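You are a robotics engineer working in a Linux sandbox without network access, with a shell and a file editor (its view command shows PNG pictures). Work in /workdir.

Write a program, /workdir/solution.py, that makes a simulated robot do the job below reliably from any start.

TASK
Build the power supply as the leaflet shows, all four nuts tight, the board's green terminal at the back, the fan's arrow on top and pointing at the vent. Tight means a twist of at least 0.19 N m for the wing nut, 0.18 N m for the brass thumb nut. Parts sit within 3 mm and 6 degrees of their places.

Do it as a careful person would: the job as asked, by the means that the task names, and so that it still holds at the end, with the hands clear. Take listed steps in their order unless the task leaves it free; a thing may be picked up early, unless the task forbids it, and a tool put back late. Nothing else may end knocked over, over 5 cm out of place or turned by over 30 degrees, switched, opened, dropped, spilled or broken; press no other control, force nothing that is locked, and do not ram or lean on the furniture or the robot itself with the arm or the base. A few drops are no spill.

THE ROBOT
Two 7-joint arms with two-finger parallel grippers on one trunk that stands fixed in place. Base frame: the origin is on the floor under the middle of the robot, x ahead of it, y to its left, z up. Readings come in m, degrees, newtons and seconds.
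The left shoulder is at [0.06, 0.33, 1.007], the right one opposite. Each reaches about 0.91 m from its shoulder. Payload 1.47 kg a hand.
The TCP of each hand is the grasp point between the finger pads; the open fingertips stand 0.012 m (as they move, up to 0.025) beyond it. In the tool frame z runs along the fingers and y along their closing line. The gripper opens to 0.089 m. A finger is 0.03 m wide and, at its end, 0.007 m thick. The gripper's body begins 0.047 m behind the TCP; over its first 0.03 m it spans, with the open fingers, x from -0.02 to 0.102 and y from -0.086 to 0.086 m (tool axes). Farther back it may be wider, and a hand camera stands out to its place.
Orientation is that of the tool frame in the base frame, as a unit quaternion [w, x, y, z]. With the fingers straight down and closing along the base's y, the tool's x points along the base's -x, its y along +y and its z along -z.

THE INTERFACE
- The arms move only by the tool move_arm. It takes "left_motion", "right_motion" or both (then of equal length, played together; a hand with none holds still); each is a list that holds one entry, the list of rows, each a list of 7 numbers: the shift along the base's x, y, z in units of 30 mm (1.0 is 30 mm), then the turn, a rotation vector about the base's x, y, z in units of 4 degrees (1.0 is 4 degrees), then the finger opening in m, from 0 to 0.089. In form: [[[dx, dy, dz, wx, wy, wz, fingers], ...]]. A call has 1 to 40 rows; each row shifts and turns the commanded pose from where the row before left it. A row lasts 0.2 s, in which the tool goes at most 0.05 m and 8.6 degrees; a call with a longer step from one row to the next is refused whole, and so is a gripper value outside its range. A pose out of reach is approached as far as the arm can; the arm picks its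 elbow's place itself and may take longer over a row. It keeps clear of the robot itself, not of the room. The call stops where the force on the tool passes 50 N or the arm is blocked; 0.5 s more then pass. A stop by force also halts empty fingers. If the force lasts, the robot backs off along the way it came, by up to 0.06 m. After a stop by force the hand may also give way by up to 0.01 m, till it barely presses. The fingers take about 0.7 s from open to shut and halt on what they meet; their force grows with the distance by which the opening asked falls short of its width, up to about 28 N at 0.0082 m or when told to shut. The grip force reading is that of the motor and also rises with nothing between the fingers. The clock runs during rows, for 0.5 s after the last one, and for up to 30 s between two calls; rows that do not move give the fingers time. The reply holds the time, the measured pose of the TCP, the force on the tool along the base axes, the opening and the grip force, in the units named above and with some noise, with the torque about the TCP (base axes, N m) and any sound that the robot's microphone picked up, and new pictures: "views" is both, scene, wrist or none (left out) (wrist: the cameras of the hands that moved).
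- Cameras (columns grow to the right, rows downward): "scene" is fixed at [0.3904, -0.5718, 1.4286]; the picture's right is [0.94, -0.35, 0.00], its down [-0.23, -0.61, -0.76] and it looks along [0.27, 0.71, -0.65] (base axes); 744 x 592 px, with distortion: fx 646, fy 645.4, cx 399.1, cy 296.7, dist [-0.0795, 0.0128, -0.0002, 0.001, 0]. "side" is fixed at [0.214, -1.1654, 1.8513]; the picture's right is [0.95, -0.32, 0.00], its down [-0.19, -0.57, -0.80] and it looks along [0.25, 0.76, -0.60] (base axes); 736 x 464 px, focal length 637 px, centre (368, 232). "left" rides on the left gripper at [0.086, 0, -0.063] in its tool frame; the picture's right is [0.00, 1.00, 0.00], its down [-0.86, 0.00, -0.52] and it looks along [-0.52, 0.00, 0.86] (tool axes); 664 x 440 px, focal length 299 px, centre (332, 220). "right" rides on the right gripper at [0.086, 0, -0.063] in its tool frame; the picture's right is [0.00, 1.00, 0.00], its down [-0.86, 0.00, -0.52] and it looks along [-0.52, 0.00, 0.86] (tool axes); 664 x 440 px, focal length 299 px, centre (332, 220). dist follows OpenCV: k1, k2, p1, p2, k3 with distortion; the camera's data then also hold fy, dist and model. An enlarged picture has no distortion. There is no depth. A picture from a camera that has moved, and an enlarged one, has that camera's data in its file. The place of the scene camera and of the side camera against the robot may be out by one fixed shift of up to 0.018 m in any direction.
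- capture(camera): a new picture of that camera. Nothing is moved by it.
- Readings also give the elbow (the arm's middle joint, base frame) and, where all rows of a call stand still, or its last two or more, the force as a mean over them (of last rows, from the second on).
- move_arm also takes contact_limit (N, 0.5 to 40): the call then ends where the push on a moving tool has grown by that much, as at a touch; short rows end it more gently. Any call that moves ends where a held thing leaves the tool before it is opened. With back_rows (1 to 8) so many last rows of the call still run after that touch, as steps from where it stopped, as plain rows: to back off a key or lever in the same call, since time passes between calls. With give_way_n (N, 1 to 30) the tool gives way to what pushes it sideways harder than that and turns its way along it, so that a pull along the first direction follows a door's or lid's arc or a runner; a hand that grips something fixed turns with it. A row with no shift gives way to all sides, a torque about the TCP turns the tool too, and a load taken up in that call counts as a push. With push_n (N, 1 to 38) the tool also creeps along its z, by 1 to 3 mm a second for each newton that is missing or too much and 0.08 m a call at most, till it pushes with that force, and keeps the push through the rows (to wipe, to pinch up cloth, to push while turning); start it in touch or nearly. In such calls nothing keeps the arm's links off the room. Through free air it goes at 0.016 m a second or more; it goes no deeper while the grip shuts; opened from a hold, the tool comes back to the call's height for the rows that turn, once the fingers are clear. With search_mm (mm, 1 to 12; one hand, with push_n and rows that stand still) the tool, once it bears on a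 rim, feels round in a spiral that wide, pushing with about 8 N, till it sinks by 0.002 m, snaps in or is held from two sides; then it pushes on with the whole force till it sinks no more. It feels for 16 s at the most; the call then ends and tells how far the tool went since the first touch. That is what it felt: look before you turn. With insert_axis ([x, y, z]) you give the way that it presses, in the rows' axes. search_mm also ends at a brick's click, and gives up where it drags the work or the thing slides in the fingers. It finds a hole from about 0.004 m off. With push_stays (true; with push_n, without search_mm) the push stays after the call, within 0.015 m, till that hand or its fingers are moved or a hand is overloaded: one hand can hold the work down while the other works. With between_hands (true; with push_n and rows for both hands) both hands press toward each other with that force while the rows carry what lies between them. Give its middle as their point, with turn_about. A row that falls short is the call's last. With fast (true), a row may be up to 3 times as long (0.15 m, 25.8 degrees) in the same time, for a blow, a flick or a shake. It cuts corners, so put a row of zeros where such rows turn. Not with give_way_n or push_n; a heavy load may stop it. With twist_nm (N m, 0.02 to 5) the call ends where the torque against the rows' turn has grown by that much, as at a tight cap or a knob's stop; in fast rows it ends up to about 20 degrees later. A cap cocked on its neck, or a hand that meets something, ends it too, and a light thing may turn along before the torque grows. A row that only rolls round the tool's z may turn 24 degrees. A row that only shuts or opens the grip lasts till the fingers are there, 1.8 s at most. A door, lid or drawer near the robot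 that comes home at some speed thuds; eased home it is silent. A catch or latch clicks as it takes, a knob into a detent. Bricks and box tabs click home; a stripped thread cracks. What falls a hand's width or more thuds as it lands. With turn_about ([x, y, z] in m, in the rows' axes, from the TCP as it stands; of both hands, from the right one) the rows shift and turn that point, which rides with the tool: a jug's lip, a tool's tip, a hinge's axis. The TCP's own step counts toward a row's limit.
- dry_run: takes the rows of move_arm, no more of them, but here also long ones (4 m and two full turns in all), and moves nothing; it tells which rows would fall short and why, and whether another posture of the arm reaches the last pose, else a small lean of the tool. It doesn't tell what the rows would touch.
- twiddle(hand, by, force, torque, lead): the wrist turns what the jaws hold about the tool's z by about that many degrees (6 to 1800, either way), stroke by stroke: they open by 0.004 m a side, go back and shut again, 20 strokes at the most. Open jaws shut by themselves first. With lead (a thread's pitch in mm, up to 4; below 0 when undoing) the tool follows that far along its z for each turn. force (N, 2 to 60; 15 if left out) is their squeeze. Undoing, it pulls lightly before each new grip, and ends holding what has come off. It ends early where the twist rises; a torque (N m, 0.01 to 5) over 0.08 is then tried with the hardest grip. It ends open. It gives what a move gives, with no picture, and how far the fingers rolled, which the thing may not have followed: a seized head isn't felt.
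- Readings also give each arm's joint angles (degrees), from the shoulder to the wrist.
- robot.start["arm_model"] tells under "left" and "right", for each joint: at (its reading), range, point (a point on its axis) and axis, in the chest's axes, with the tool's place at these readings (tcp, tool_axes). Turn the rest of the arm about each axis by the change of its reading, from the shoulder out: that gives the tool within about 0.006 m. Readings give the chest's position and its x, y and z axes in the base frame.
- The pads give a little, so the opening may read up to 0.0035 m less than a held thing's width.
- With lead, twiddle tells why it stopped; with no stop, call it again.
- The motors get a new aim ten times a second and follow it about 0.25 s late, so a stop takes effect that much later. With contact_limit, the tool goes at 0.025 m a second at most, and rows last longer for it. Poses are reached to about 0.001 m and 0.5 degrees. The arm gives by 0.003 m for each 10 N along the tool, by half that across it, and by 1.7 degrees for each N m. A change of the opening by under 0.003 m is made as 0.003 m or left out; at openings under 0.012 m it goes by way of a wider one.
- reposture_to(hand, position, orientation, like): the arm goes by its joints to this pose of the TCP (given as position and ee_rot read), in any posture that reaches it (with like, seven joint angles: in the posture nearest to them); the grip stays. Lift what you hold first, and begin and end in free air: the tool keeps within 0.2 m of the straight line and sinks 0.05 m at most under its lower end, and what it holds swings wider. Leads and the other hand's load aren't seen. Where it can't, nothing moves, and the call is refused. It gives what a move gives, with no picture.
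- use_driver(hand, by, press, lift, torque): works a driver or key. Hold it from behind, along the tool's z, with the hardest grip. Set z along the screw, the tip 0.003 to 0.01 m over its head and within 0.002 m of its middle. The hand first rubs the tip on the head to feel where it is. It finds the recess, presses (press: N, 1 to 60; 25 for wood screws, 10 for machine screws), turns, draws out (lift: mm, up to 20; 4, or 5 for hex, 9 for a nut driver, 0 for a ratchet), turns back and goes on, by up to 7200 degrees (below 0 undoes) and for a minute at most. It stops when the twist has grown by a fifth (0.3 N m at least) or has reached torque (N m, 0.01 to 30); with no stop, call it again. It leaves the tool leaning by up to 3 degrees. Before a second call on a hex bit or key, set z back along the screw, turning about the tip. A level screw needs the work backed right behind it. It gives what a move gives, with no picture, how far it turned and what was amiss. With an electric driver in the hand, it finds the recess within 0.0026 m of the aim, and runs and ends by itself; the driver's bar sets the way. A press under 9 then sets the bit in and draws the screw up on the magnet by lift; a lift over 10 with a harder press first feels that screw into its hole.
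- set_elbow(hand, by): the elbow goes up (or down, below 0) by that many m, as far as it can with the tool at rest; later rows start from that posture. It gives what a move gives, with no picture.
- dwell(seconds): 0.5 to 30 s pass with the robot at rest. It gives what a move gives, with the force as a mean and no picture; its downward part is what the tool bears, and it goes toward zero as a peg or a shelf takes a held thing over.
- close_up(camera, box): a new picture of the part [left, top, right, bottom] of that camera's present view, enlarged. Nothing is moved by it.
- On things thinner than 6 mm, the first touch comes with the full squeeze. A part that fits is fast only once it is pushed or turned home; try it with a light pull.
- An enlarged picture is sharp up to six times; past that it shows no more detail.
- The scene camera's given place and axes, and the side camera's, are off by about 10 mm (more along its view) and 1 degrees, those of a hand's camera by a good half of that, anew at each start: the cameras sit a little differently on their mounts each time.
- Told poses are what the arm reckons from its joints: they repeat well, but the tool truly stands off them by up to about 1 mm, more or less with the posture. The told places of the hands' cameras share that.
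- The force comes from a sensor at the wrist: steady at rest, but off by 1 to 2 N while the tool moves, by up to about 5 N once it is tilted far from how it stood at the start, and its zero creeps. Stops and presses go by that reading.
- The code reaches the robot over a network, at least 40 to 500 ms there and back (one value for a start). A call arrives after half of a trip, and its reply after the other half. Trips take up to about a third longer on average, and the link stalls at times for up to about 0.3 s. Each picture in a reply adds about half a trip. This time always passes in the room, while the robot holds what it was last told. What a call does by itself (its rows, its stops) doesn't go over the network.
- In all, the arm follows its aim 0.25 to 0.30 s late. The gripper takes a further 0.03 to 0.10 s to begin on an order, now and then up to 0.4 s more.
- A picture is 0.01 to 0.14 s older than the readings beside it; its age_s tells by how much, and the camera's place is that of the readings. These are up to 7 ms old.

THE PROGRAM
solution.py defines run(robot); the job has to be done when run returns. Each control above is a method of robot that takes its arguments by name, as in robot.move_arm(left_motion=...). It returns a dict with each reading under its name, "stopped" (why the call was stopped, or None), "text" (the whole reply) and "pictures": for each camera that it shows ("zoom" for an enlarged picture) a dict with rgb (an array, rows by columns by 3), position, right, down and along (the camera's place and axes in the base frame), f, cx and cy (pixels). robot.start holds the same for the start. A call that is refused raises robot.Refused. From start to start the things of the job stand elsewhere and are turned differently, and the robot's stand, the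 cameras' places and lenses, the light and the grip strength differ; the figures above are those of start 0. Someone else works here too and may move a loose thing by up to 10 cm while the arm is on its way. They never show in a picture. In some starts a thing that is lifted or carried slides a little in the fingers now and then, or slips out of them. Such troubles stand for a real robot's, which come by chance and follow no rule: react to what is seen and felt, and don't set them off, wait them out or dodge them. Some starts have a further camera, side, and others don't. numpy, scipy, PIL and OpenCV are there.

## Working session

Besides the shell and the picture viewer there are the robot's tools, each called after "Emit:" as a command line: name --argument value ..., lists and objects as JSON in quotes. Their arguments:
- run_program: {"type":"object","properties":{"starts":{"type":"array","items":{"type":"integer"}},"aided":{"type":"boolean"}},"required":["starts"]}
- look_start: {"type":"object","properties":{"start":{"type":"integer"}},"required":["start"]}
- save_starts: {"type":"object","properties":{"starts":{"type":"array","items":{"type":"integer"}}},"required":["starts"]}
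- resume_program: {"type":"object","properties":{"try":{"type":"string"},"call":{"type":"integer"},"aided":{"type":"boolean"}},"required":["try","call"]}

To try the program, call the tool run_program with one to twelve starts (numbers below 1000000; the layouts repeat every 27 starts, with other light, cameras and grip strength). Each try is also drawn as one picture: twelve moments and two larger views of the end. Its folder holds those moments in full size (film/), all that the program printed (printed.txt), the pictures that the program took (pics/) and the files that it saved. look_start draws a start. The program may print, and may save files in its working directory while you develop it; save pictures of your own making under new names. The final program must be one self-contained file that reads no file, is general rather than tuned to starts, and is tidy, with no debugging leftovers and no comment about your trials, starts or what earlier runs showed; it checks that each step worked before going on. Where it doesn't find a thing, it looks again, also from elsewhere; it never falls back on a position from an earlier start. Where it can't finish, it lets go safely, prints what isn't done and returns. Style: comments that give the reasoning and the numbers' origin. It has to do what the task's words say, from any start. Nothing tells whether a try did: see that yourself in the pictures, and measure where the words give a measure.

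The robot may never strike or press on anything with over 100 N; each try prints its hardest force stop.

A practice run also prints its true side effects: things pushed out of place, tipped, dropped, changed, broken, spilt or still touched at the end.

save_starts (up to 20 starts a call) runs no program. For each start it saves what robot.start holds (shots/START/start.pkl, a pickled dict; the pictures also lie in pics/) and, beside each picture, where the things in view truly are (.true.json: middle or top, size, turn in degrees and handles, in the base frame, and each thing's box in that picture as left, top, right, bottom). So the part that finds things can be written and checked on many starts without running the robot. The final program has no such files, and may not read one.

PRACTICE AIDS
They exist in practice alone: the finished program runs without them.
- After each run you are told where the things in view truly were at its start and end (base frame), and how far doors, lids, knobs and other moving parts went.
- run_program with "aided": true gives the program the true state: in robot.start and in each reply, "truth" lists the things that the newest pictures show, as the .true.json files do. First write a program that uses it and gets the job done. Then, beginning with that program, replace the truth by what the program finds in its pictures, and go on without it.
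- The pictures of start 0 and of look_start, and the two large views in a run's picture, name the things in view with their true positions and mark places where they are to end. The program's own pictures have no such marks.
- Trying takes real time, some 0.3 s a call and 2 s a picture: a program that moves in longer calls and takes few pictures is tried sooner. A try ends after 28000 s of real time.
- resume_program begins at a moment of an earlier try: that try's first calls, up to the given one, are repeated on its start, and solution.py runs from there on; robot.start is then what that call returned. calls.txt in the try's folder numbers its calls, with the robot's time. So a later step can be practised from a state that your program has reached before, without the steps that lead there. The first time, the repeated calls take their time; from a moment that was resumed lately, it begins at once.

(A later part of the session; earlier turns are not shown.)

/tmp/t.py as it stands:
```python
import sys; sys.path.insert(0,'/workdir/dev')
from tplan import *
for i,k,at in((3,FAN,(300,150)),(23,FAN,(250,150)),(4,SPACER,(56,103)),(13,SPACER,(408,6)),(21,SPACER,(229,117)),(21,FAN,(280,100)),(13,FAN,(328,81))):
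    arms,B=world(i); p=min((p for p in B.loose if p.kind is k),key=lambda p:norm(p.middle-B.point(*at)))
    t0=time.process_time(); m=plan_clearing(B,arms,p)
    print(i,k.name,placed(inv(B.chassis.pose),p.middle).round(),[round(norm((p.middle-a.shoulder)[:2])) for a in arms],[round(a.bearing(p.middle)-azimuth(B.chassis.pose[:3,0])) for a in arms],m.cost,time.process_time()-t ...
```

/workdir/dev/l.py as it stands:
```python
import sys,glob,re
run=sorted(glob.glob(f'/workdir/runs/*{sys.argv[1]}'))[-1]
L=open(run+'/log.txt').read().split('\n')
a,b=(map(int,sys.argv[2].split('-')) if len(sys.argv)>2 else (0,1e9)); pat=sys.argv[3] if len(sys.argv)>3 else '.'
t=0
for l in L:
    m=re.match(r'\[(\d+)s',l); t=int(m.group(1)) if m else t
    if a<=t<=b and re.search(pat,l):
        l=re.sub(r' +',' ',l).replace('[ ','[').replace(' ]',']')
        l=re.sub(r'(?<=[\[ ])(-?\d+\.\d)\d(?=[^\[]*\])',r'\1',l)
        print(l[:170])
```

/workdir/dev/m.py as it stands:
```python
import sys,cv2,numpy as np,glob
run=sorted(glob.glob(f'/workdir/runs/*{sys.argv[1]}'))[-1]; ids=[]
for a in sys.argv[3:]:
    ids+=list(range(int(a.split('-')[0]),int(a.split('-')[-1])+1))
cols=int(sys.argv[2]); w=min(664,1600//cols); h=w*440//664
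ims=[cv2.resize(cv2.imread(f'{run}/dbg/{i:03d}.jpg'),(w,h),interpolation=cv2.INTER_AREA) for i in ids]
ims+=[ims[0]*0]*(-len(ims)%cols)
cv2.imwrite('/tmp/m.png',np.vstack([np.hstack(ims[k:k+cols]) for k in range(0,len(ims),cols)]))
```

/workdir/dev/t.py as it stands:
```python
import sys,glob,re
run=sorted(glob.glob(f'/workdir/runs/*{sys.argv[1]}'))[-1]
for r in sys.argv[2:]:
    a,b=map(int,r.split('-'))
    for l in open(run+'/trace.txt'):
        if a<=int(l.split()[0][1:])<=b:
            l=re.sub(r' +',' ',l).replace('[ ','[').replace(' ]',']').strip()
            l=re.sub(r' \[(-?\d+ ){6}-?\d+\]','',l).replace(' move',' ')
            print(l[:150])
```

```bash
cd /workdir; python dev/l.py 017_start153 360-500; python dev/t.py 017_start153 205-264
```

```text
[363s c189 p53] lower [0.1 -0.4 -0.1] [0.3 -0.4 -0.3] None
[369s c194 p53] seated board 0.93 [0.0 -0.3 -0.4] yaw -92.34 TRUE[0.3 0.4 -0.7] t0 y-92.0
[369s c194 p54] CHECKPOINT 194 board
[369s c194 p54] plan thumb nut right 1.62 final True give 0 grip [23.6] [0.4] tilt 15 15 spare 229.87
[372s c196 p54] examine True thumb nut 0.81 49.93 [25.3 -180.6 -1.4] tilt 0.34 0 TRUE[0.5 0.5 0.4] t0 y50.0
[372s c196 p55] plan thumb nut right 0.39 final True give 0 grip [23.6] [0.4] tilt 15 15 spare 233.12
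[384s c203 p55] lower [0.1 0.3 -0.3] [0.4 -0.4 0.2] None
[386s c204 p55] take thumb nut width 23.60 23.80 force [0.2 -0.3 0.4]
[392s c207 p55] grip thumb nut 0 0.73 0.73 [-0.3 0.1 0.7] [0. 0.2 0.0]
[392s c207 p56] held TRUE[0.5 1.4 1.4] t0 y50.0
[392s c208 p56] chassis 0.70 [0.4 -0.1 -0.7 0.0 0.0 -0.0]
[400s c212 p57] lower [-0.1 0.2 -0.4] [0.2 -0.1 0.] stopped in row 4 (
[406s c215 p57] start nut False 2.90 -0.80
[412s c220 p57] grip thumb nut 0 0.69 0.69 [-0.9 -0.1 0.5] [-0.3 1.6 -0.2]
[412s c220 p58] held TRUE[0.5 1.2 1.2] t4 y44.0
[412s c221 p58] chassis 0.62 [1.8 -1.1 -0.4 0.1 -0.0 0.5]
[421s c226 p59] lower [0.7 -0.2 1.6] [1.6 -3.5 -7.3] None
[425s c228 p59] start nut False 1.70 0.70
[431s c233 p59] grip thumb nut 0 0.69 0.69 [-0.1 -0.0 1.1] [-0.3 1.4 -0.1]
[431s c233 p60] held TRUE[0.4 1.3 1.8] t4 y43.0
[431s c234 p60] chassis 0.56 [0.5 -0.1 1.8 -0.0 0.0 -0.4]
[442s c240 p61] lower [-0.1 -0.9 0.3] [0.9 -1. -8.1] None
[446s c242 p61] start nut False 1.70 1.40
[451s c247 p61] grip thumb nut 0 0.75 0.75 [-0.0 0.0 1.4] [-0.2 1.8 -0.1]
[451s c247 p62] held TRUE[0.2 0.7 1.3] t4 y42.0
[451s c248 p62] chassis 0.57 [1.6 -0.3 -0.3 0.0 -0.0 -0.2]
[462s c254 p63] lower [0.4 -1.2 0.8] [2.6 -3.8 -7.] None
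[466s c256 p63] start nut False 2.10 1.50
[472s c261 p63] grip thumb nut 0 0.73 0.73 [0.1 0.0 1.5] [-0.2 2.1 -0.1]
[472s c261 p64] held TRUE[0.9 1.7 1.1] t4 y42.0
[472s c262 p64] chassis 0.57 [0.0 -0.8 -0.3 -0.0 -0. -0.2]
[478s c264 p65] TROUBLE the thumb nut slipped out of the fingers
[484s c269 p66] examine False transformer 0.36 8.84 [32.3 -98.4 31.1] tilt 90.02 0 
[484s c270 p67] examine False fan 0.44 25.26 [33.7 -87.0 30.2] tilt 4.43 0 
[484s c271 p68] examine False thumb nut 0.32 -5.04 [111.7 6.5 13.9] tilt 116.47 0 
[484s c272 p69] examine False thumb nut 0.57 8.04 [138.2 -15.3 11.1] tilt 65.24 0 
[484s c273 p70] examine False thumb nut 0.29 -35.46 [100.6 26.3 26.0] tilt 111.60 0 
[484s c273 p71] plan thumb nut right 1.61 final True give 0 grip [23.6] [0.4] tilt 16 15 spare 281.61
c205 387.5 r  4 [552.9 -85.5 795.5] err [-0.1 0.1 0.1] w23.8 g27.5 F [0.4 -0.4 -0.1] T [0.09 0.06 0.03]
c206 392.0 r  17 [777.3 -153.3 830.1] err [-0.2 -0.1 -0.1] w23.8 g27.8 F [0.2 -0.5 -0.2] T [0.09 0.03 0.02]
c209 395.2 r  3 [777.4 -153.5 830.4] err [0.1 0.1 0.2] w23.8 g27.6 F [0.3 -0.4 -0.3] T [0.09 0.04 0.03]
c210 397.1 r  5 [777.4 -153.5 815.4] err [0.1 0.1 0.6] w23.8 g28.1 F [0.5 -0.4 0.1] T [0.07 0.08 0.04]
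c211 398.4 r  2 [777.3 -153.6 815.2] err [-0. -0. 0.4] w23.8 g27.4 F [0.3 -0.2 -0.1] T [0.05 0.06 0.03]
c212 400.3 r  4 [777.2 -153.3 810.4] err [-0.1 0.3 -0.4] w23.0 g28.3 F [0.2 -0.1 0.] T [0.07 0.1 0.03] stopped in row 4 (right hand): the force on the
c213 402.0 r  3 [777.2 -153.3 810.4] err [0. 0. 2.] w23.0 g27.7 F [0.8 -0.1 0.7] T [0.07 0.08 0.05] stopped in row 3 (right hand): the force on the to
c214 404.3 r  7 [777.8 -155.8 810.3] err [-0.1 -0.2 0.6] w23.0 g27.8 F [0.1 -0.5 2.6] T [0.04 0.07 0.02]
c215 405.8 r  3 [777.8 -155.8 810.3] err [0. 0. -2.5] w23.0 g27.8 F [3.1 0.2 -1.1] T [0. 0.01 0.02]
c216 406.8 r  1 [777.8 -155.8 810.3] err [0. 0. 0.] w23.0 g27.3 F [1.2 -0.3 0.8] T [0.01 0.07 0.03]
c217 409.1 r  7 [777.2 -153.3 810.3] err [-0. 0.3 0.] w23.0 g28.0 F [0.1 0.6 -0.1] T [0.1 0.06 0.02]
c218 410.8 r  4 [776.4 -152.3 824.3] err [-0.9 1.3 -5.9] w23.8 g28.1 F [-0.6 1.7 -10.5] T [-0.04 -0.08 0.03]
c219 412.1 r  2 [777.1 -153.8 820.1] err [-0.2 -0.2 -3.6] w23.8 g28.2 F [-0.5 0.6 -9.6] T [0.08 -0.07 0.03]
c222 415.4 r  3 [778. -153.8 819.8] err [-0.2 0.6 -3.9] w23.8 g28.2 F [-0.5 1.3 -10.1] T [-0.05 -0.09 0.03]
c223 416.8 r  3 [778.4 -155.1 812.6] err [0.2 -0.7 -2.6] w23.0 g28.0 F [1.1 0.4 -7.7] T [0.1 0.04 0.01]
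c224 418.1 r  2 [778.2 -154.8 813.5] err [-0. -0.4 -1.7] w23.0 g27.6 F [1.1 -2.6 -8.5] T [0.06 -0.07 0.07]
c225 419.3 r  2 [778.4 -154.5 814.8] err [0.2 -0.1 -0.4] w23.0 g28.1 F [1.3 -2.9 -9.] T [-0.01 -0.12 0.06]
c226 421.0 r  4 [779. -154.7 812.8] err [0.8 -0.3 1.6] w23.0 g28.2 F [1.6 -3.5 -7.3] T [0.08 0.05 0.07]
c227 423.2 r  7 [779.7 -157.4 811.7] err [0.3 0.7 -0.4] w23.0 g27.7 F [0.7 -1.6 -8.4] T [0.07 0. 0.04]
c228 424.7 r  3 [780.1 -156.9 813.9] err [0.4 0.5 -0.3] w23.0 g27.7 F [-0.5 0.6 -9.4] T [0.01 -0.1 0.04]
c229 425.8 r  1 [780.6 -156.9 812.8] err [0.9 0.5 1.1] w23.0 g27.7 F [0.8 0.7 -7.8] T [0.06 0.01 0.01]
c230 428.1 r  7 [779.4 -154.4 812.2] err [0.5 -0.4 0.5] w23.0 g28.1 F [2.1 -2.8 -7.9] T [0.13 0.01 0.04]
c231 429.9 r  3 [778. -152.5 825.5] err [-0.2 1.9 1.8] w23.8 g27.8 F [-0.6 1.2 -10.1] T [0. -0.11 0.04]
c232 431.2 r  2 [777.8 -152.7 825.5] err [-0.4 1.7 2.3] w23.8 g28.0 F [-0.8 2. -10.5] T [-0.03 -0.09 0.03]
c235 434.8 r  3 [778.5 -153.8 825.2] err [-0.8 1.6 2.] w23.8 g28.0 F [-1. 1.8 -10.2] T [-0.02 -0.13 0.02]
c236 436.3 r  3 [779.2 -154.7 820.4] err [-0.1 0.7 2.5] w23.8 g27.2 F [-0.3 0.8 -9.7] T [0.05 -0.07 0.02]
c237 437.5 r  2 [779.4 -154.9 819.2] err [0.1 0.5 1.3] w23.0 g27.8 F [0.2 -0.2 -9.4] T [0.06 -0.06 0.03]
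c238 438.8 r  2 [779.6 -154.9 818.5] err [0.3 0.5 0.6] w23.0 g27.4 F [0.8 1.2 -8.5] T [0.08 0.03 0.]
c239 440.1 r  2 [779.5 -155.1 818.2] err [0.2 0.3 0.3] w23.0 g27.7 F [0.4 1.4 -8.8] T [0.1 0.03 0.]
c240 441.7 r  4 [779.1 -156.3 814.3] err [-0.2 -0.9 0.4] w23.0 g27.8 F [0.9 -1. -8.1] T [0.07 0.03 0.01]
c241 444.0 r  7 [779.3 -159.7 813.8] err [0.1 -0.4 0.2] w23.0 g27.8 F [0.8 -1. -8.5] T [0.06 -0.03 0.01]
c242 445.5 r  3 [778.9 -159.2 816.7] err [-0.4 0.5 0.4] w23.0 g27.4 F [0.2 1.2 -8.8] T [0.03 0.02 0.03]
c243 446.5 r  1 [779.1 -159.3 814.3] err [-0.2 0.4 0.5] w23.0 g27.7 F [0.8 2. -8.1] T [0.08 0.06 -0.02]
c244 448.8 r  7 [778.9 -156.5 813.7] err [-0.5 0.1 -0.1] w23.0 g27.7 F [-0.4 0.9 -8.8] T [0.13 0.03 0.01]
c245 450.1 r  2 [778.8 -154.7 822.8] err [-0.5 0.7 -0.4] w23.0 g28.1 F [-0.9 1.8 -10.4] T [0.04 -0.08 0.02]
c246 451.4 r  2 [777.4 -155.1 825.3] err [-0.6 0.3 -0.6] w23.8 g28.0 F [-0.5 1.7 -10.2] T [0.02 -0.06 0.01]
c249 455.1 r  3 [776. -156.1 825.7] err [-0.7 0.1 -0.2] w23.8 g28.4 F [-1. 1.9 -10.] T [0.04 -0.1 0.02]
c250 456.6 r  3 [777.1 -157. 819.6] err [0.4 -0.8 0.7] w23.0 g27.6 F [0.9 -0.1 -8.3] T [0.06 0. 0.]
c251 457.9 r  2 [777.1 -157. 819.1] err [0.4 -0.8 0.2] w23.0 g27.8 F [1.6 -2.6 -7.6] T [0.04 -0.03 0.02]
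c252 459.1 r  2 [776.2 -157.4 819.1] err [-0.5 -1.2 0.2] w23.0 g27.1 F [1.9 -2.9 -8.2] T [0.02 -0.06 0.02]
c253 460.4 r  2 [776.7 -157.3 818.2] err [0. -1.1 -0.7] w23.0 g28.2 F [1.7 -3.2 -7.9] T [0. -0.01 0.02]
c254 462.0 r  4 [777.1 -157.4 815.8] err [0.4 -1.2 0.9] w23.0 g28.0 F [2.6 -3.8 -7.] T [0.04 0.02 0.04]
c255 464.3 r  7 [777.1 -160.9 814.9] err [0.1 0.1 -0.2] w23.0 g27.9 F [1.7 -3.1 -7.9] T [0.05 -0.02 0.05]
c256 465.7 r  3 [777. -160.6 816.7] err [-0.1 0.3 -0.7] w23.0 g28.1 F [1.1 -2.6 -8.5] T [0. -0.09 0.05]
c257 466.8 r  1 [777.4 -160.4 815.9] err [0.3 0.5 1.] w23.0 g28.4 F [2.2 -2.9 -7.4] T [0.02 -0.01 0.04]
c258 469.1 r  7 [777.3 -157.1 814.5] err [0.2 0.2 -0.4] w23.0 g28.5 F [1.7 -3.1 -7.7] T [0.02 -0.04 0.03]
c259 470.6 r  3 [776.8 -155.3 825.3] err [0.1 0.9 -0.6] w23.0 g27.9 F [1.5 -2.9 -9.2] T [-0.08 -0.12 0.05]
c260 471.9 r  2 [777.2 -155. 825.7] err [-0.5 1.9 -1.2] w23.0 g27.4 F [0.5 -1.3 -9.4] T [-0.04 -0.13 0.04]
c263 476.3 r  17 [690.1 -127.4 850.] err [137.1 -41.8 52.7] w0.0 g21.3 F [0.2 0. 0.1] T [0.02 0.04 0.01] stopped in row 6 (right hand): the held thing
c264 478.1 r  2 [690.4 -127.3 850.3] err [0.3 0.1 0.3] w88.9 g0.0 F [0.2 -0.3 0.] T [0.08 0.02 0.02]
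```

```bash
cd /workdir; python dev/m.py 017_start153 4 55-66
```

```text
(no output)
```

View /tmp/m.png

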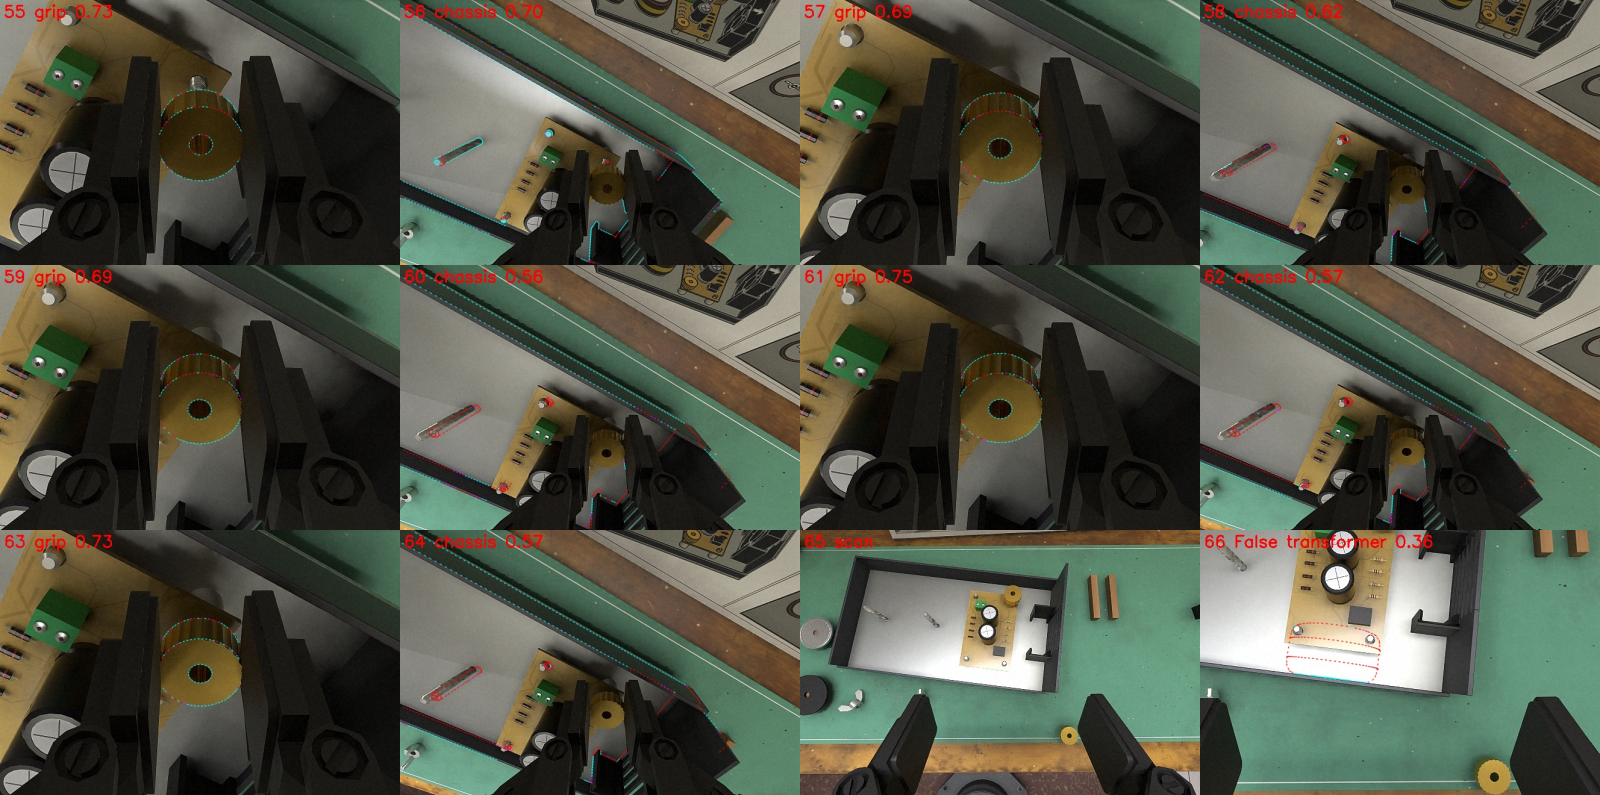

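```bash
cd /workdir; python dev/t.py 017_start138 449-456 953-961 | cut -c1-110; echo; python dev/t.py 017_start151 273-280 870-877| cut -c1-110; echo;  python dev/t.py 017_start160 213-221| cut -c1-110; echo; python dev/l.py 017_start152 560-680; python dev/t.py 017_start152 280-286 313-324 | cut -c1-130
```

```text
c449 836.8 l  4 [674.1 78.6 812.4] err [0.1 0. -0.4] w23.1 g27.6 F [0.2 -0.7 -0.7] T [0.09 0. 0.04] stopped in
c450 838.4 l  3 [674.1 78.6 812.2] err [0. 0. 1.8] w23.1 g28.0 F [0.3 -0.6 0.3] T [0.08 0. 0.04] stopped in ro
c451 840.4 l  7 [673.3 77. 812.1] err [0.4 0.6 0.6] w23.1 g27.9 F [-0.3 -1. 2.9] T [0.12 0.01 0.03]
c452 841.7 l  3 [673.1 77.2 813.6] err [-0.2 0.2 -1.] w23.1 g28.7 F [0.1 -1. -0.9] T [0.12 -0.02 0.04]
c453 842.5 l  1 [673.3 76.8 812.3] err [0. -0.2 0.2] w23.1 g28.0 F [0.2 -0.5 -0.2] T [0.02 0.01 0.01]
c454 844.6 l  7 [674.1 78.8 812.4] err [-0.1 -0.5 0.3] w23.1 g27.4 F [1. -2.6 -0.7] T [0.03 0.05 0.03]
c455 846.2 l  5 [673.9 79.5 836.1] err [-0.1 0.9 -0.4] w23.1 g28.1 F [0.2 -0.4 -0.9] T [0.05 -0.02 0.03]
c456 847.3 l  2 [674.2 79.4 838.3] err [0.2 0.8 -0.1] w23.1 g27.9 F [0.2 -0.5 -1.1] T [0.06 -0.02 0.03]
c953 1675.6 l  4 [719.9 134.2 832.5] err [-0.2 -0.5 0.5] w13.6 g27.9 F [0.8 0.8 0.] T [0.03 0.02 0.02] stopped
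c954 1677.0 l  3 [720. 134.4 831.5] err [0.1 0.2 1.] w13.6 g28.0 F [0.8 1. -0.1] T [0.06 0.04 0.03] stopped in
c955 1679.1 l  7 [719.3 133.1 831.2] err [0.1 -0.3 0.4] w13.3 g28.1 F [2. 2.7 0.8] T [0.06 -0.02 0.05]
c956 1680.3 l  3 [719.3 133.1 831.2] err [0. 0. -2.5] w13.3 g28.2 F [2.1 2.7 -1.3] T [0.04 -0.03 0.03]
c957 1681.2 l  1 [719.3 133.1 831.2] err [0. 0. 0.] w13.3 g28.0 F [0.6 3.2 1.3] T [0.04 0.02 0.05]
c958 1683.2 l  7 [719.8 134. 831.3] err [-0.4 -0.2 0.1] w13.3 g28.1 F [1.2 3. 0.8] T [0.05 0.01 0.01]
c959 1684.5 l  3 [720.1 133.4 843.2] err [-0. -1.3 -0.3] w13.3 g27.9 F [0.4 -0.2 -0.3] T [0.04 0. 0.03]
c960 1685.6 l  2 [720.3 133.8 844.4] err [0.2 -0.9 0.4] w13.3 g28.0 F [0.4 -0.2 -0.5] T [0.03 0. 0.03]

c273 472.8 l  4 [694.8 92.6 811.1] err [0.9 -0.2 -0.2] w23.2 g28.0 F [1.1 -0.2 -0.5] T [-0.05 0.02 0.] stopped
c274 474.4 l  3 [694.8 92.6 811.1] err [0. 0. 2.] w23.2 g27.6 F [0.2 0. 0.6] T [-0.03 0.02 0.] stopped in row 
c275 476.5 l  7 [693.7 90. 811.] err [0. 0.1 0.6] w23.2 g27.7 F [0.9 0.8 2.3] T [0.01 0.01 -0.03]
c276 477.8 l  3 [693.7 90. 811.] err [0. 0. -2.5] w23.2 g28.2 F [3. -0.1 -1.6] T [-0.06 -0.05 -0.03]
c277 478.7 l  1 [693.7 90. 811.] err [0. 0. 0.] w23.2 g28.0 F [0.8 0.4 0.7] T [-0.02 -0.01 -0.03]
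c278 480.8 l  7 [694.7 92.6 811.] err [-0.1 -0.1 0.] w23.2 g27.6 F [-0.3 -0.2 0.2] T [-0.01 -0.02 -0.01]
c279 482.2 l  3 [693.7 92.1 822.3] err [-0.2 -0.7 -0.5] w23.2 g28.1 F [-0.2 -0.5 -0.4] T [0.05 -0.04 0.]
c280 483.4 l  2 [693.6 92.4 823.3] err [-0.3 -0.4 0.] w23.2 g28.0 F [-0.1 -0.1 -0.3] T [0. 0. 0.]
c870 1475.0 l  4 [632.9 192. 831.2] err [-0.2 -0.5 -0.6] w14.0 g28.1 F [0.3 0.1 0.2] T [-0.05 0.01 -0.03] stop
c871 1476.5 l  3 [632.9 192. 831.2] err [0. 0. 2.] w14.0 g27.9 F [0.3 0.2 0.6] T [-0.05 -0.01 -0.03] stopped i
c872 1478.6 l  7 [632.6 190.4 831.1] err [0.1 -0.3 0.6] w14.0 g28.4 F [0. -0.8 2.4] T [-0.02 0.05 -0.01]
c873 1479.9 l  3 [632.6 190.4 831.1] err [0. 0. -2.5] w14.0 g27.5 F [2.8 -1.2 -2.1] T [-0.05 -0.03 -0.04]
c874 1480.8 l  1 [632.6 190.4 831.1] err [0. 0. 0.] w14.0 g27.7 F [0.9 -0.5 0.6] T [-0.03 0.02 -0.06]
c875 1482.9 l  7 [632.7 192. 831.2] err [-0.5 0.2 0.1] w14.0 g27.7 F [0. 1.2 0.2] T [-0.04 0.04 -0.02]
c876 1484.2 l  3 [631.1 192.4 833.4] err [-2. -0.1 -10.1] w14.0 g28.2 F [4.8 -0.4 -14.3] T [-0.1 -0.13 -0.03]
c877 1485.3 l  2 [631.1 192.4 833.5] err [-2. -0.1 -10.3] w14.0 g28.1 F [4.6 -0.3 -14.] T [-0.09 -0.13 -0.03]

c213 361.8 r  4 [720.1 -167.1 811.] err [-0.4 -0.5 -0.2] w23.5 g27.7 F [-1. 0.3 0.2] T [-0.09 0.02 -0.03] stop
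c214 363.4 r  3 [720.1 -167.1 811.] err [0. 0. 2.] w23.5 g27.9 F [-0.1 0.8 0.7] T [-0.13 -0.01 -0.01] stopped 
c215 365.5 r  7 [720.3 -168.7 810.9] err [0.1 0.3 0.6] w23.5 g27.4 F [-0.3 1. 2.9] T [-0.09 0.02 0.]
c216 366.8 r  3 [720.3 -168.7 810.9] err [0. 0. -2.5] w23.5 g28.0 F [2.3 1.5 -1.9] T [-0.06 -0.07 -0.01]
c217 367.7 r  1 [720.3 -168.8 810.9] err [0. -0.1 0.] w23.5 g28.0 F [0. 0.9 0.3] T [-0.06 0.01 -0.01]
c218 369.8 r  7 [720. -166.8 811.1] err [-0.1 -0. 0.2] w23.5 g28.0 F [-0.9 -0.5 0.3] T [-0.1 -0.01 -0.02]
c219 371.0 r  3 [719.6 -165.3 821.2] err [-0.9 1.3 -4.2] w23.5 g27.6 F [-0.8 1.5 -10.] T [-0.18 -0.16 -0.01]
c220 372.1 r  2 [719.6 -166.6 829.1] err [-0.9 -0. -1.4] w23.5 g28.3 F [-1. 2.4 -9.9] T [-0.27 -0.15 -0.04]

[564s c272 p81] seated board 0.93 [-0.2 -0.0 -0.3] yaw -81.10 TRUE[0. 0.6 -0.7] t0 y-81.0
[564s c272 p82] CHECKPOINT 272 board
[564s c272 p82] plan thumb nut left 7.30 final False give 3 grip [23.6] [0.8] tilt 45 -30 spare 128.99
[576s c278 p82] examine True thumb nut 0.92 52.30 [208.2 -125.0 4.0] tilt 90.17 0 TRUE[-0.7 -0.3 -0.1] t90 y-79.0
[576s c278 p83] plan thumb nut left 4.99 final False give 3 grip [23.6] [0.8] tilt 45 -30 spare 130.09
[585s c282 p83] lower [0.3 -0.6 0.5] [0.2 0.1 1.7] None
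[587s c283 p83] take thumb nut width 23.60 23.10 force [-0.6 0.1 4.3]
[596s c286 p83] TROUBLE the thumb nut slipped out of the fingers
[604s c291 p84] examine False fan 0.30 -7.26 [126.8 -182.5 21.9] tilt 0.77 0 
[604s c292 p85] examine False transformer 0.34 1.63 [128.5 -229.1 10.1] tilt 91.65 0 
[604s c293 p86] examine True thumb nut 0.80 50.09 [138.2 -166.2 -1.2] tilt 0.14 0 TRUE[-0.5 -0.3 0.2] t0 y-162.0
[604s c294 p87] examine False thumb nut 0.53 11.50 [70.3 -80.1 27.0] tilt 124.35 0 
[604s c295 p88] examine False thumb nut 0.43 -10.45 [54.5 -74.9 21.2] tilt 128.86 0 
[604s c295 p89] plan thumb nut left 1.71 final True give 0 grip [23.6] [0.4] tilt 15 15 spare 168.66
[629s c299 p89] examine True thumb nut 0.84 53.34 [138.1 -165.9 -1.2] tilt 0.25 0 TRUE[-0.8 -0.5 0.1] t0 y-162.0
[629s c299 p90] plan thumb nut left 0.32 final True give 0 grip [23.6] [0.4] tilt 15 15 spare 169.18
[639s c304 p90] lower [0.0 -0.1 0.2] [0.6 0.3 0.] None
[641s c305 p90] take thumb nut width 23.60 23.90 force [0.5 -0.2 -0.3]
[647s c308 p90] grip thumb nut 0 0.76 0.76 [-0.4 -0.0 0.3] [-0.0 -0.0 -0.0]
[647s c308 p91] held TRUE[0. -0.7 0.] t0 y-132.0
[647s c309 p91] chassis 0.86 [-1.0 0.1 0.3 0.0 0.0 -0.1]
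[656s c314 p91] lower [0.2 -0.0 -0.3] [1.3 0.5 -1.4] stopped in row 4 (
[662s c317 p91] start nut False 2.80 -0.60
[668s c322 p91] grip thumb nut 0 0.75 0.75 [-1.3 -0.0 0.0] [-0.0 1.5 -0.0]
[668s c322 p92] held TRUE[0.4 -0.9 0.3] t2 y-139.0
[668s c323 p92] chassis 0.39 [0.6 -1.1 1.6 -0.1 -0.1 -0.6]
[674s c324 p93] TROUBLE the left arm was stopped: stopped in row 17 (left hand): the force on the tool passed its limit at 50 N (the readings are from after the stop); th
[680s c329 p94] examine False fan 0.39 17.44 [73.4 -93.1 25.1] tilt 90.96 0 
[680s c330 p95] examine False fan 0.32 -3.11 [143.8 -73.9 10.2] tilt 89.98 0 
[680s c331 p96] examine False thumb nut 0.41 4.61 [129.8 -112.9 4.6] tilt 99.67 0 
[680s c332 p97] examine False thumb nut 0.35 -3.33 [67.8 -70.8 11.3] tilt 58.20 0 
[680s c333 p98] examine False thumb nut 0.44 0.68 [114.6 -46.6 10.9] tilt 71.00 0 
[680s c333 p99] plan thumb nut left 1.69 final True give 0 grip [23.6] [0.4] tilt 15 15 spare 236.51
c280 580.9 l  4 [581.8 -103.4 819.4] err [0.1 -0.5 0.1] w34.1 g0.0 F [0.1 -0.4 0.1] T [0.03 0.02 0.04]
c281 583.4 l  8 [581.5 -103.1 785.1] err [-0.2 -0.2 -0.2] w34.1 g0.0 F [0.3 -0.5 -0.1] T [0.05 0.02 0.06]
c282 585.2 l  5 [582. -103.6 779.9] err [0.3 -0.7 0.6] w34.1 g0.1 F [0.2 0.1 1.7] T [0.05 0.05 0.02]
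c283 587.1 l  2 [581.7 -103.7 780.] err [0. -0.8 0.7] w23.1 g26.2 F [-0.6 0.1 4.3] T [0.04 -0.01 0.04]
c284 588.8 l  4 [581.8 -102.5 793.4] err [0.1 0.4 -0.9] w23.1 g26.2 F [0.4 0. -0.7] T [0.01 0.01 0.01]
c285 593.6 l  20 [537.9 -42.1 794.6] err [0.6 0.6 1.] w0.0 g20.8 F [0.3 -0.3 0.1] T [0.03 0.04 0.03] stopped in row 20 (left hand)
c286 595.5 l  2 [537.9 -42. 794.3] err [0. 0.1 -0.3] w88.9 g0.0 F [0.6 -0.1 -0.1] T [0.02 0.06 0.04]
c313 654.2 l  2 [753.9 48.8 816.4] err [0.2 -0. 0.4] w23.9 g26.4 F [0.4 0.1 -0.4] T [-0.01 0.04 0.]
c314 656.0 l  4 [753.9 48.8 811.7] err [0.2 -0. -0.3] w23.7 g26.0 F [1.3 0.5 -1.4] T [-0.07 0.1 -0.02] stopped in row 4 (left hand
c315 657.8 l  3 [753.9 48.8 811.7] err [0. 0. 2.] w23.7 g25.7 F [0.7 0.6 0.1] T [-0.03 0.07 0.01] stopped in row 3 (left hand): th
c316 660.1 l  7 [753. 46.5 811.3] err [0.1 -0. 0.3] w23.7 g26.0 F [1.6 0.3 2.3] T [-0.04 0.09 -0.01]
c317 661.6 l  3 [753. 46.5 811.3] err [0. 0. -2.5] w23.1 g26.3 F [3.4 -0.5 -1.1] T [-0.04 0.01 0.01]
c318 662.7 l  1 [752.9 46.5 811.3] err [-0.1 0. 0.] w23.1 g26.6 F [1.5 0.3 0.7] T [-0.04 0.06 0.01]
c319 665.0 l  7 [754.1 49. 811.4] err [0.1 0.2 0.1] w23.1 g25.6 F [0.4 0.4 0.2] T [-0.01 0.09 0.]
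c320 666.5 l  3 [753.6 49.9 817.9] err [-0.1 1.1 -5.4] w23.1 g26.4 F [0.4 -0.4 -9.4] T [-0.07 -0.13 0.03]
c321 667.9 l  2 [753.5 50. 819.8] err [-0.2 1.2 -4.2] w23.1 g25.8 F [-1.4 2.1 -10.1] T [0.04 -0.03 0.03]
c324 674.2 l  17 [555.1 -41.3 848.7] err [4.2 -2.3 56.1] w23.1 g25.5 F [-1.5 2.8 4.1] T [0.1 0.05 0.04] stopped in row 17 (left ha
```

```bash
cd /workdir; python dev/l.py 017_start136 380-720 | cut -c1-150 | head -70
```

```text
[380s c212 p66] lower [-0.4 0.0 -0.4] [-0.1 0.2 -0.5] None
[381s c213 p66] take fan width 60.00 60.10 force [-0.2 0.1 -0.2]
[388s c216 p66] grip fan 1 0.76 0.66 [-0.5 -0. 0.4] [0.0 0.3 -0.2]
[388s c216 p67] held TRUE[0.6 0.3 1.] t0 y-162.0
[393s c220 p67] lower [-0.2 0.0 0.2] [0.2 0. -0.9] None
[398s c225 p67] examine True fan 0.99 151.65 [210.1 -125.8 21.5] tilt 0.07 0 TRUE[-0.5 0.2 0.4] t0 y-162.0
[398s c225 p68] plan fan right 11.30 final False give 5 grip [60.] [0.1] tilt 10 10 spare 258.79
[401s c227 p68] examine True fan 0.99 152.75 [210.4 -125.8 21.5] tilt 0.07 0 TRUE[-0.5 0.5 0.4] t0 y-162.0
[401s c227 p69] plan fan right 11.29 final False give 5 grip [60.] [0.1] tilt 10 10 spare 259.07
[410s c231 p69] lower [-0.3 -0.0 0.0] [0.4 -0.2 -0.6] None
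[412s c232 p69] take fan width 60.00 60.10 force [0.5 0. -0.5]
[414s c235 p69] grip fan 0 0.71 0.71 [0.5 0.0 1.2] [0.1 5.6 0.0]
[414s c235 p70] held TRUE[-0.7 0. 1.8] t0 y-162.0
[418s c238 p70] lower [-0.2 -0.2 -0.2] [0. -0.1 -0.8] None
[423s c243 p70] examine True fan 0.98 154.30 [211.8 -129.3 21.5] tilt 0.07 0 TRUE[0.1 -0.4 0.4] t0 y-162.0
[423s c243 p71] plan fan right 11.36 final False give 5 grip [60.] [0.1] tilt 5 5 spare 243.51
[426s c245 p71] examine True fan 0.97 148.94 [211.9 -129.2 21.5] tilt 0.07 0 TRUE[0. -0.2 0.4] t0 y-162.0
[426s c245 p72] plan fan right 11.34 final False give 5 grip [60.] [0.1] tilt 5 5 spare 243.45
[438s c252 p72] lower [0.2 0.9 -0.1] [-0.1 0.1 -0.1] None
[440s c253 p72] take fan width 60.00 60.10 force [-0.7 0.1 -0.3]
[443s c256 p72] grip fan 1 0.74 0.66 [-0.3 -0.0 0.4] [0.2 0.3 -0.1]
[443s c256 p73] held TRUE[0. 0.2 0.3] t0 y-162.0
[447s c259 p73] lower [0.2 0.5 0.4] [-0.2 0.7 -1.] None
[452s c264 p73] examine True fan 0.98 152.99 [209.7 -125.1 21.4] tilt 0.09 0 TRUE[-0.2 -0.2 0.5] t0 y-162.0
[452s c264 p74] plan fan right 11.36 final False give 5 grip [60.] [0.1] tilt 5 5 spare 238.76
[455s c266 p74] examine True fan 0.99 154.46 [209.9 -125.2 21.4] tilt 0.09 0 TRUE[-0.1 0. 0.5] t0 y-162.0
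[455s c266 p75] plan fan right 11.34 final False give 5 grip [60.] [0.1] tilt 5 5 spare 239.32
[467s c273 p75] lower [-0.0 -0.2 -0.1] [-0.5 0.2 -0.4] None
[469s c274 p75] take fan width 60.00 60.10 force [-0.6 0.3 0.7]
[472s c277 p75] grip fan 4 0.76 0.70 [-0.7 0.0 0.6] [0.1 0.7 -0.2]
[472s c277 p76] held TRUE[0.3 0.4 0.8] t0 y-162.0
[476s c280 p76] lower [-0.2 -0.4 -0.0] [-0.5 0.2 -0.7] None
[481s c285 p76] examine True fan 0.99 153.73 [210.5 -125.1 21.4] tilt 0.05 0 TRUE[-0.1 0.6 0.5] t0 y-162.0
[481s c285 p77] plan fan right 11.37 final False give 5 grip [60.] [0.1] tilt 5 5 spare 239.09
[484s c287 p77] examine True fan 0.99 154.12 [210.2 -125.1 21.4] tilt 0.09 0 TRUE[-0.1 0.3 0.5] t0 y-162.0
[484s c287 p78] plan fan right 11.34 final False give 5 grip [60.] [0.1] tilt 5 5 spare 239.32
[493s c291 p78] lower [-0.0 0.2 -0.1] [-0.1 0.2 -0.3] None
[495s c292 p78] take fan width 60.00 60.10 force [-0.1 0.2 -0.4]
[497s c295 p78] grip fan 1 0.74 0.68 [-0.3 -0.0 0.1] [0.1 0.3 -0.1]
[497s c295 p79] held TRUE[0.2 -0.2 1.2] t0 y-162.0
[502s c298 p79] lower [0.0 -0.0 -0.5] [-0.5 0.2 -0.6] None
[506s c303 p79] examine True fan 0.99 153.74 [210.2 -125.3 21.4] tilt 0.06 0 TRUE[-0. 0.3 0.5] t0 y-162.0
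[506s c303 p80] plan fan right 11.35 final False give 5 grip [60.] [0.1] tilt 5 5 spare 239.24
[510s c305 p80] examine True fan 0.99 153.78 [210.2 -125.3 21.4] tilt 0.06 0 TRUE[-0. 0.3 0.5] t0 y-162.0
[510s c305 p81] plan fan right 11.34 final False give 5 grip [60.] [0.1] tilt 5 5 spare 239.19
[522s c312 p81] lower [-0.3 0.0 -0.3] [-0.3 -0.1 -0.3] None
[523s c313 p81] take fan width 60.00 60.10 force [-0.6 0. -0.2]
[526s c316 p81] grip fan 4 0.73 0.68 [-0.8 -0.0 0.5] [0.2 1.0 -0.2]
[526s c316 p82] held TRUE[0.2 0.7 1.] t0 y-162.0
[530s c319 p82] lower [-0.5 -0.1 -0.3] [-0.1 0.6 -0.8] None
[535s c324 p82] examine True fan 0.98 153.74 [210.7 -125.6 21.7] tilt 0.09 0 TRUE[-0.7 -0.2 0.2] t0 y-162.0
[535s c324 p83] plan fan right 11.38 final False give 5 grip [60.] [0.1] tilt 5 5 spare 239.68
[538s c326 p83] examine True fan 0.99 154.51 [210.6 -125.6 21.5] tilt 0.09 0 TRUE[-0.6 -0.3 0.4] t0 y-162.0
[538s c326 p84] plan fan right 11.34 final False give 5 grip [60.] [0.1] tilt 5 5 spare 239.74
[548s c331 p84] lower [-0.0 0.2 0.1] [-0.2 0.3 -0.2] None
[550s c332 p84] take fan width 60.00 60.10 force [-0.3 0.2 -0.1]
[552s c335 p84] grip fan 4 0.74 0.68 [-0.5 -0.0 0.7] [0.1 1.1 -0.1]
[552s c335 p85] held TRUE[0.4 0.1 0.5] t0 y-162.0
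[556s c338 p85] lower [0.1 0.2 -0.0] [-0.1 0.1 -1.] None
[561s c343 p85] examine True fan 0.99 154.28 [209.8 -125.0 21.4] tilt 0.08 0 TRUE[-0.3 -0.1 0.5] t0 y-162.0
[561s c343 p86] plan fan right 11.38 final False give 5 grip [60.] [0.1] tilt 5 5 spare 239.04
[564s c345 p86] examine True fan 0.98 151.90 [209.6 -125.0 21.2] tilt 0.08 0 TRUE[-0.3 -0.2 0.7] t0 y-162.0
[564s c345 p87] plan fan right 11.34 final False give 5 grip [60.] [0.1] tilt 5 5 spare 238.72
[576s c352 p87] lower [-0.6 -0.2 0.3] [0.2 0.4 -0.4] None
[577s c353 p87] take fan width 60.00 60.10 force [0.2 0.5 -0.4]
[580s c356 p87] grip fan 1 0.75 0.69 [-0.2 -0.0 0.1] [0.0 0.6 -0.2]
[580s c356 p88] held TRUE[0.6 -0.2 1.1] t0 y-162.0
[588s c362 p88] lower [-0.2 0.7 0.3] [0.1 0.6 -1.3] None
[592s c367 p88] examine True fan 0.99 152.65 [209.3 -125.4 21.2] tilt 0.08 0 TRUE[0.1 0.4 0.7] t0 y-162.0
[592s c367 p89] plan fan right 11.37 final False give 5 grip [60.] [0.1] tilt 5 5 spare 239.24
```

```bash
cd /workdir; python dev/l.py 017_start136 340-380 | cut -c1-150; ls runs/017_start136/ck runs/017_start136/film; cat /tmp/a.py; cat dev/lib.py | head -30; cat dev/tplan.py; cat dev/sub.py
```

```text
[344s c191 p63] lower [-0.0 -0.2 0.0] [0.4 -0.1 -0.1] None
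[346s c192 p63] take spacer width 14.00 14.10 force [0.4 0. -0.1]
[350s c195 p63] grip spacer 0 0.92 0.92 [-0.5 -0.0 0.2] [-0.0 0.1 0.0]
[350s c195 p64] held TRUE[-0.1 -0.1 0.] t0 y173.0
[350s c196 p64] chassis 0.84 [-0.1 0.3 0.2 -0.0 0.1 0.0]
[358s c199 p64] lower [0.3 0.2 0.9] [0.2 0.2 -0.2] None
[363s c204 p64] seated spacer 0.86 [0.0 -0.1 -0.7] yaw -95.03 TRUE[0.2 0.1 -0.1] t0 y171.0
[363s c204 p65] CHECKPOINT 204 spacer
[363s c204 p65] plan fan right 13.05 final False give 5 grip [60.] [0.1] tilt 10 10 spare 95.24
[371s c208 p65] examine True fan 0.86 121.10 [291.2 16.6 21.5] tilt 0.14 0 TRUE[0.2 0.7 0.5] t0 y108.0
[371s c208 p66] plan fan right 11.55 final False give 5 grip [60.] [0.1] tilt 10 10 spare 96.03
[380s c212 p66] lower [-0.4 0.0 -0.4] [-0.1 0.2 -0.5] None
runs/017_start136/ck:
105.pkl
132.pkl
183.pkl
204.pkl
83.pkl

runs/017_start136/film:
00_0s.png
01_26s.png
02_63s.png
03_92s.png
04_117s.png
05_166s.png
06_214s.png
07_305s.png
08_378s.png
09_470s.png
10_644s.png
11_707s.png
import sys; sys.path.insert(0,'/workdir/dev')
from lib import *
exec(open('/workdir/dev/debug.py').read().split('def _named')[1].split('START=')[0].join(['def _named','']))
_D=SimpleNamespace()
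run='016_start1'; ck=sorted(glob.glob(f'/workdir/runs/{run}/ck/*.pkl'),key=os.path.getmtime)[-1]; f=restore(ck,None); B=f.bench
T=np.array([635,-36,763.]); ims=[]
for i in (72,77,79,95,99,73,78,83,97,100):
    v,e=loadv(run,i); v.screens+=B.screens(); p=v.on_level(v.size/2,763); t=time.process_time()
    P=B.recognise(v,p,[WING_NUT],12,anyhow=True); b=B.last_trials[0]
    print(i,bool(P),round(b.share,2),round(b.evidence),b.middle,round(angle_between(Z,b.pose[:3,2])),round(time.process_time()-t,1)); ims.append(overlay(v,[b],crop=1.6))
cv2.imwrite('/tmp/m.png',cv2.resize(np.hstack(ims[:5]),None,fx=.7,fy=.7))
import sys,pickle,time,os,glob,json
os.environ.setdefault('OMP_NUM_THREADS','1'); os.environ.setdefault('OPENBLAS_NUM_THREADS','1')
sys.path.insert(0,'/workdir/dev')
import build
for _f in sorted(glob.glob('/workdir/src/[a-y]_*.py')): exec(compile(open(_f).read(),_f,'exec'))
from mont import mont
def log(*a): pass
snap=trace=vs_truth=checkpoint=log
np.set_printoptions(precision=2,suppress=True,linewidth=170)
def overlay(view,bodies,up=1,label='',crop=None,found=False):
    im=cv2.resize(view.rgb[...,::-1],None,fx=up,fy=up,interpolation=cv2.INTER_CUBIC); allp=[]
    for b in bodies:
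        m=view.match(b,0.6)
        if not m: continue
        px=m.found-m.normals*m.offsets[:,None]; allp.append(px)
        q=m.clarity*np.exp(-(m.offsets/m.reach)**2)
        for p,n,c in zip(px,m.normals,q):
            t=n[::-1]*(1,-1)*2; a=((p+.5)*up-.5+t)*16; bb=((p+.5)*up-.5-t)*16
            cv2.line(im,tuple(int(x) for x in a),tuple(int(x) for x in bb),(0,0,255) if c<.3 else (255,0,255) if c<.6 else (255,255,0),1,cv2.LINE_AA,4)
    if crop and allp:
        P=np.vstack(allp)*up; c=(P.min(0)+P.max(0))/2; r=(P.max(0)-P.min(0)).max()*crop/2+4
        s=400/(2*r); im=cv2.warpAffine(im,np.array([[s,0,200-s*c[0]],[0,s,200-s*c[1]]]),(400,400),flags=cv2.INTER_AREA if s<1 else cv2.INTER_LINEAR)
    elif crop: im=cv2.resize(im,(400,400))
    cv2.putText(im,label,(4,18),0,0.55,(0,0,255),2)
    return im
def told(p):
    T=np.eye(4); T[:3,:3]=Rotation.from_matrix(np.c_[p['right'],p['down'],p['along']]).as_matrix(); T[:3,3]=np.array(p['position'])*1000; return T
def load_old(run,mode='cam'):
    L=pickle.load(open(f'/workdir/runs/{run}/log.pkl','rb')); mounts={h:Estimate(CAMERA_MOUNT,8,0.7) for h in('left','right')}; V=[]; last=None
    for i,e in enumerate(L):
import sys; sys.path.insert(0,'/workdir/dev')
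from lib import *
import truth
from tfind import NAMES
HARD=pickle.load(open('/workdir/dev/hard.pkl','rb'))
def world(i,seed=0):
    rng=np.random.default_rng(i+100*seed)
    class R: start=pickle.load(open(f'/workdir/shots/{i}/start.pkl','rb'))
    arms=[Arm(R,'right'),Arm(R,'left')]; c,yaw,_,_=truth.chassis(i); C=frame((*(c*1000),760),(0,0,np.degrees(yaw)))
    B=Bench(Estimate(C,0,0,CHASSIS)); g=B.relief([])
    for t in truth.things(i):
        k=NAMES[t['name']]; p=np.array(t['centre'])*1000; tl=t['tilt']%180; y=t['yaw']+180*rng.integers(2)
        if k is WING_NUT: A=frame(turn=(0,0,y+90))@frame(turn=(0,tl,0))@frame(turn=(0,0,16.3*rng.choice([-1,1])))
        elif 0<tl<30:
            r=ring(40,0); h=g.height(p+r); ax=np.cross((h-h.mean())@r,Z); A=frame(turn=ax/norm(ax)*tl)@frame(turn=(0,0,t['yaw']))
        else: A=frame(turn=(0,0,t['yaw'] if k is FAN and not tl else y))@frame(turn=(0,tl,0))
        P=Part(k,frame(p)@A@frame(-k.shape.middle),raised=k.pedestal); P.pose=frame((0,0,-g.gap(P)))@P.pose
        if k is BOARD: P.pose=C@frame((214.7,14.2,3.5))
        for j,n,H in HARD:
            if j==i and n==k.name and norm(placed(C@H,k.shape.middle)-p)<10: P.pose=C@H
        B.add(P)
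    return arms,B
def tilt(T): return round(90-angle_between(-Z,T[:3,0]))
def settle(k,P):
    best=None
    for tl,roll in k.rests+(((180,0),) if k.reversible else ()):
        for T in k.turns:
            up=(frame(turn=(0,tl,0))@frame(turn=(0,0,roll))@T)[2,:3]; u=P[:3,:3]@up; a=angle_between(u,Z)
            if best is None or a<best[0]: best=(a,np.cross(u,Z))
    return standing(k.shape,frame(turn=best[1]/(norm(best[1])+1e-9)*best[0])@frame(turn=turn_of(P)),np.r_[placed(P,k.shape.middle)[:2],MAT_Z])
if __name__=='__main__':
  for i in map(int,sys.argv[1:]):
    arms,B=world(i); out=f'{i}:'; t0=time.process_time()
    for k,seats in STEPS:
        for s in seats:
            seat=B.chassis.pose@frame(s); part=min((p for p in B.loose if p.kind is k),key=lambda p:norm(p.middle-seat[:3,3])); o=''
            for n in range(5):
                m=plan(B,arms,part,seat)
                if m is None: o+='FAIL'; break
                c,ps=m.target.best(m.arm,m.grip)
                o+=('' if m.part is part else m.part.kind.name[:2].upper())+('*' if m.target.give==5 else '')+f"{m.arm.side[0]}{m.cost:.0f}({-tilt(m.tool)},{-tilt(ps[0]@m.grip.tool[0])})"
                if m.target.final: break
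                m.part.pose=settle(m.part.kind,ps[0])
            if m is None or n>(k is WING_NUT) or m.cost>6: out+=f' {k.name[:3]} {o}'
            B.loose.remove(part); part.pose=seat; B.fitted.append(part)
    print(out,f'[{time.process_time()-t0:.0f}s]',flush=True)
def sub(f,a,b):
    f='/workdir/src/'+[x for x in __import__('os').listdir('/workdir/src') if x.startswith(f+'_')][0] if len(f)==1 else f
    s=open(f).read(); assert s.count(a)>=1,(f,a); open(f,'w').write(s.replace(a,b))
def between(f,a,b,new):
    f='/workdir/src/'+[x for x in __import__('os').listdir('/workdir/src') if x.startswith(f+'_')][0]
    s=open(f).read(); i=s.index(a); j=s.index(b,i+1) if b else len(s); open(f,'w').write(s[:i]+new+s[j:])
```

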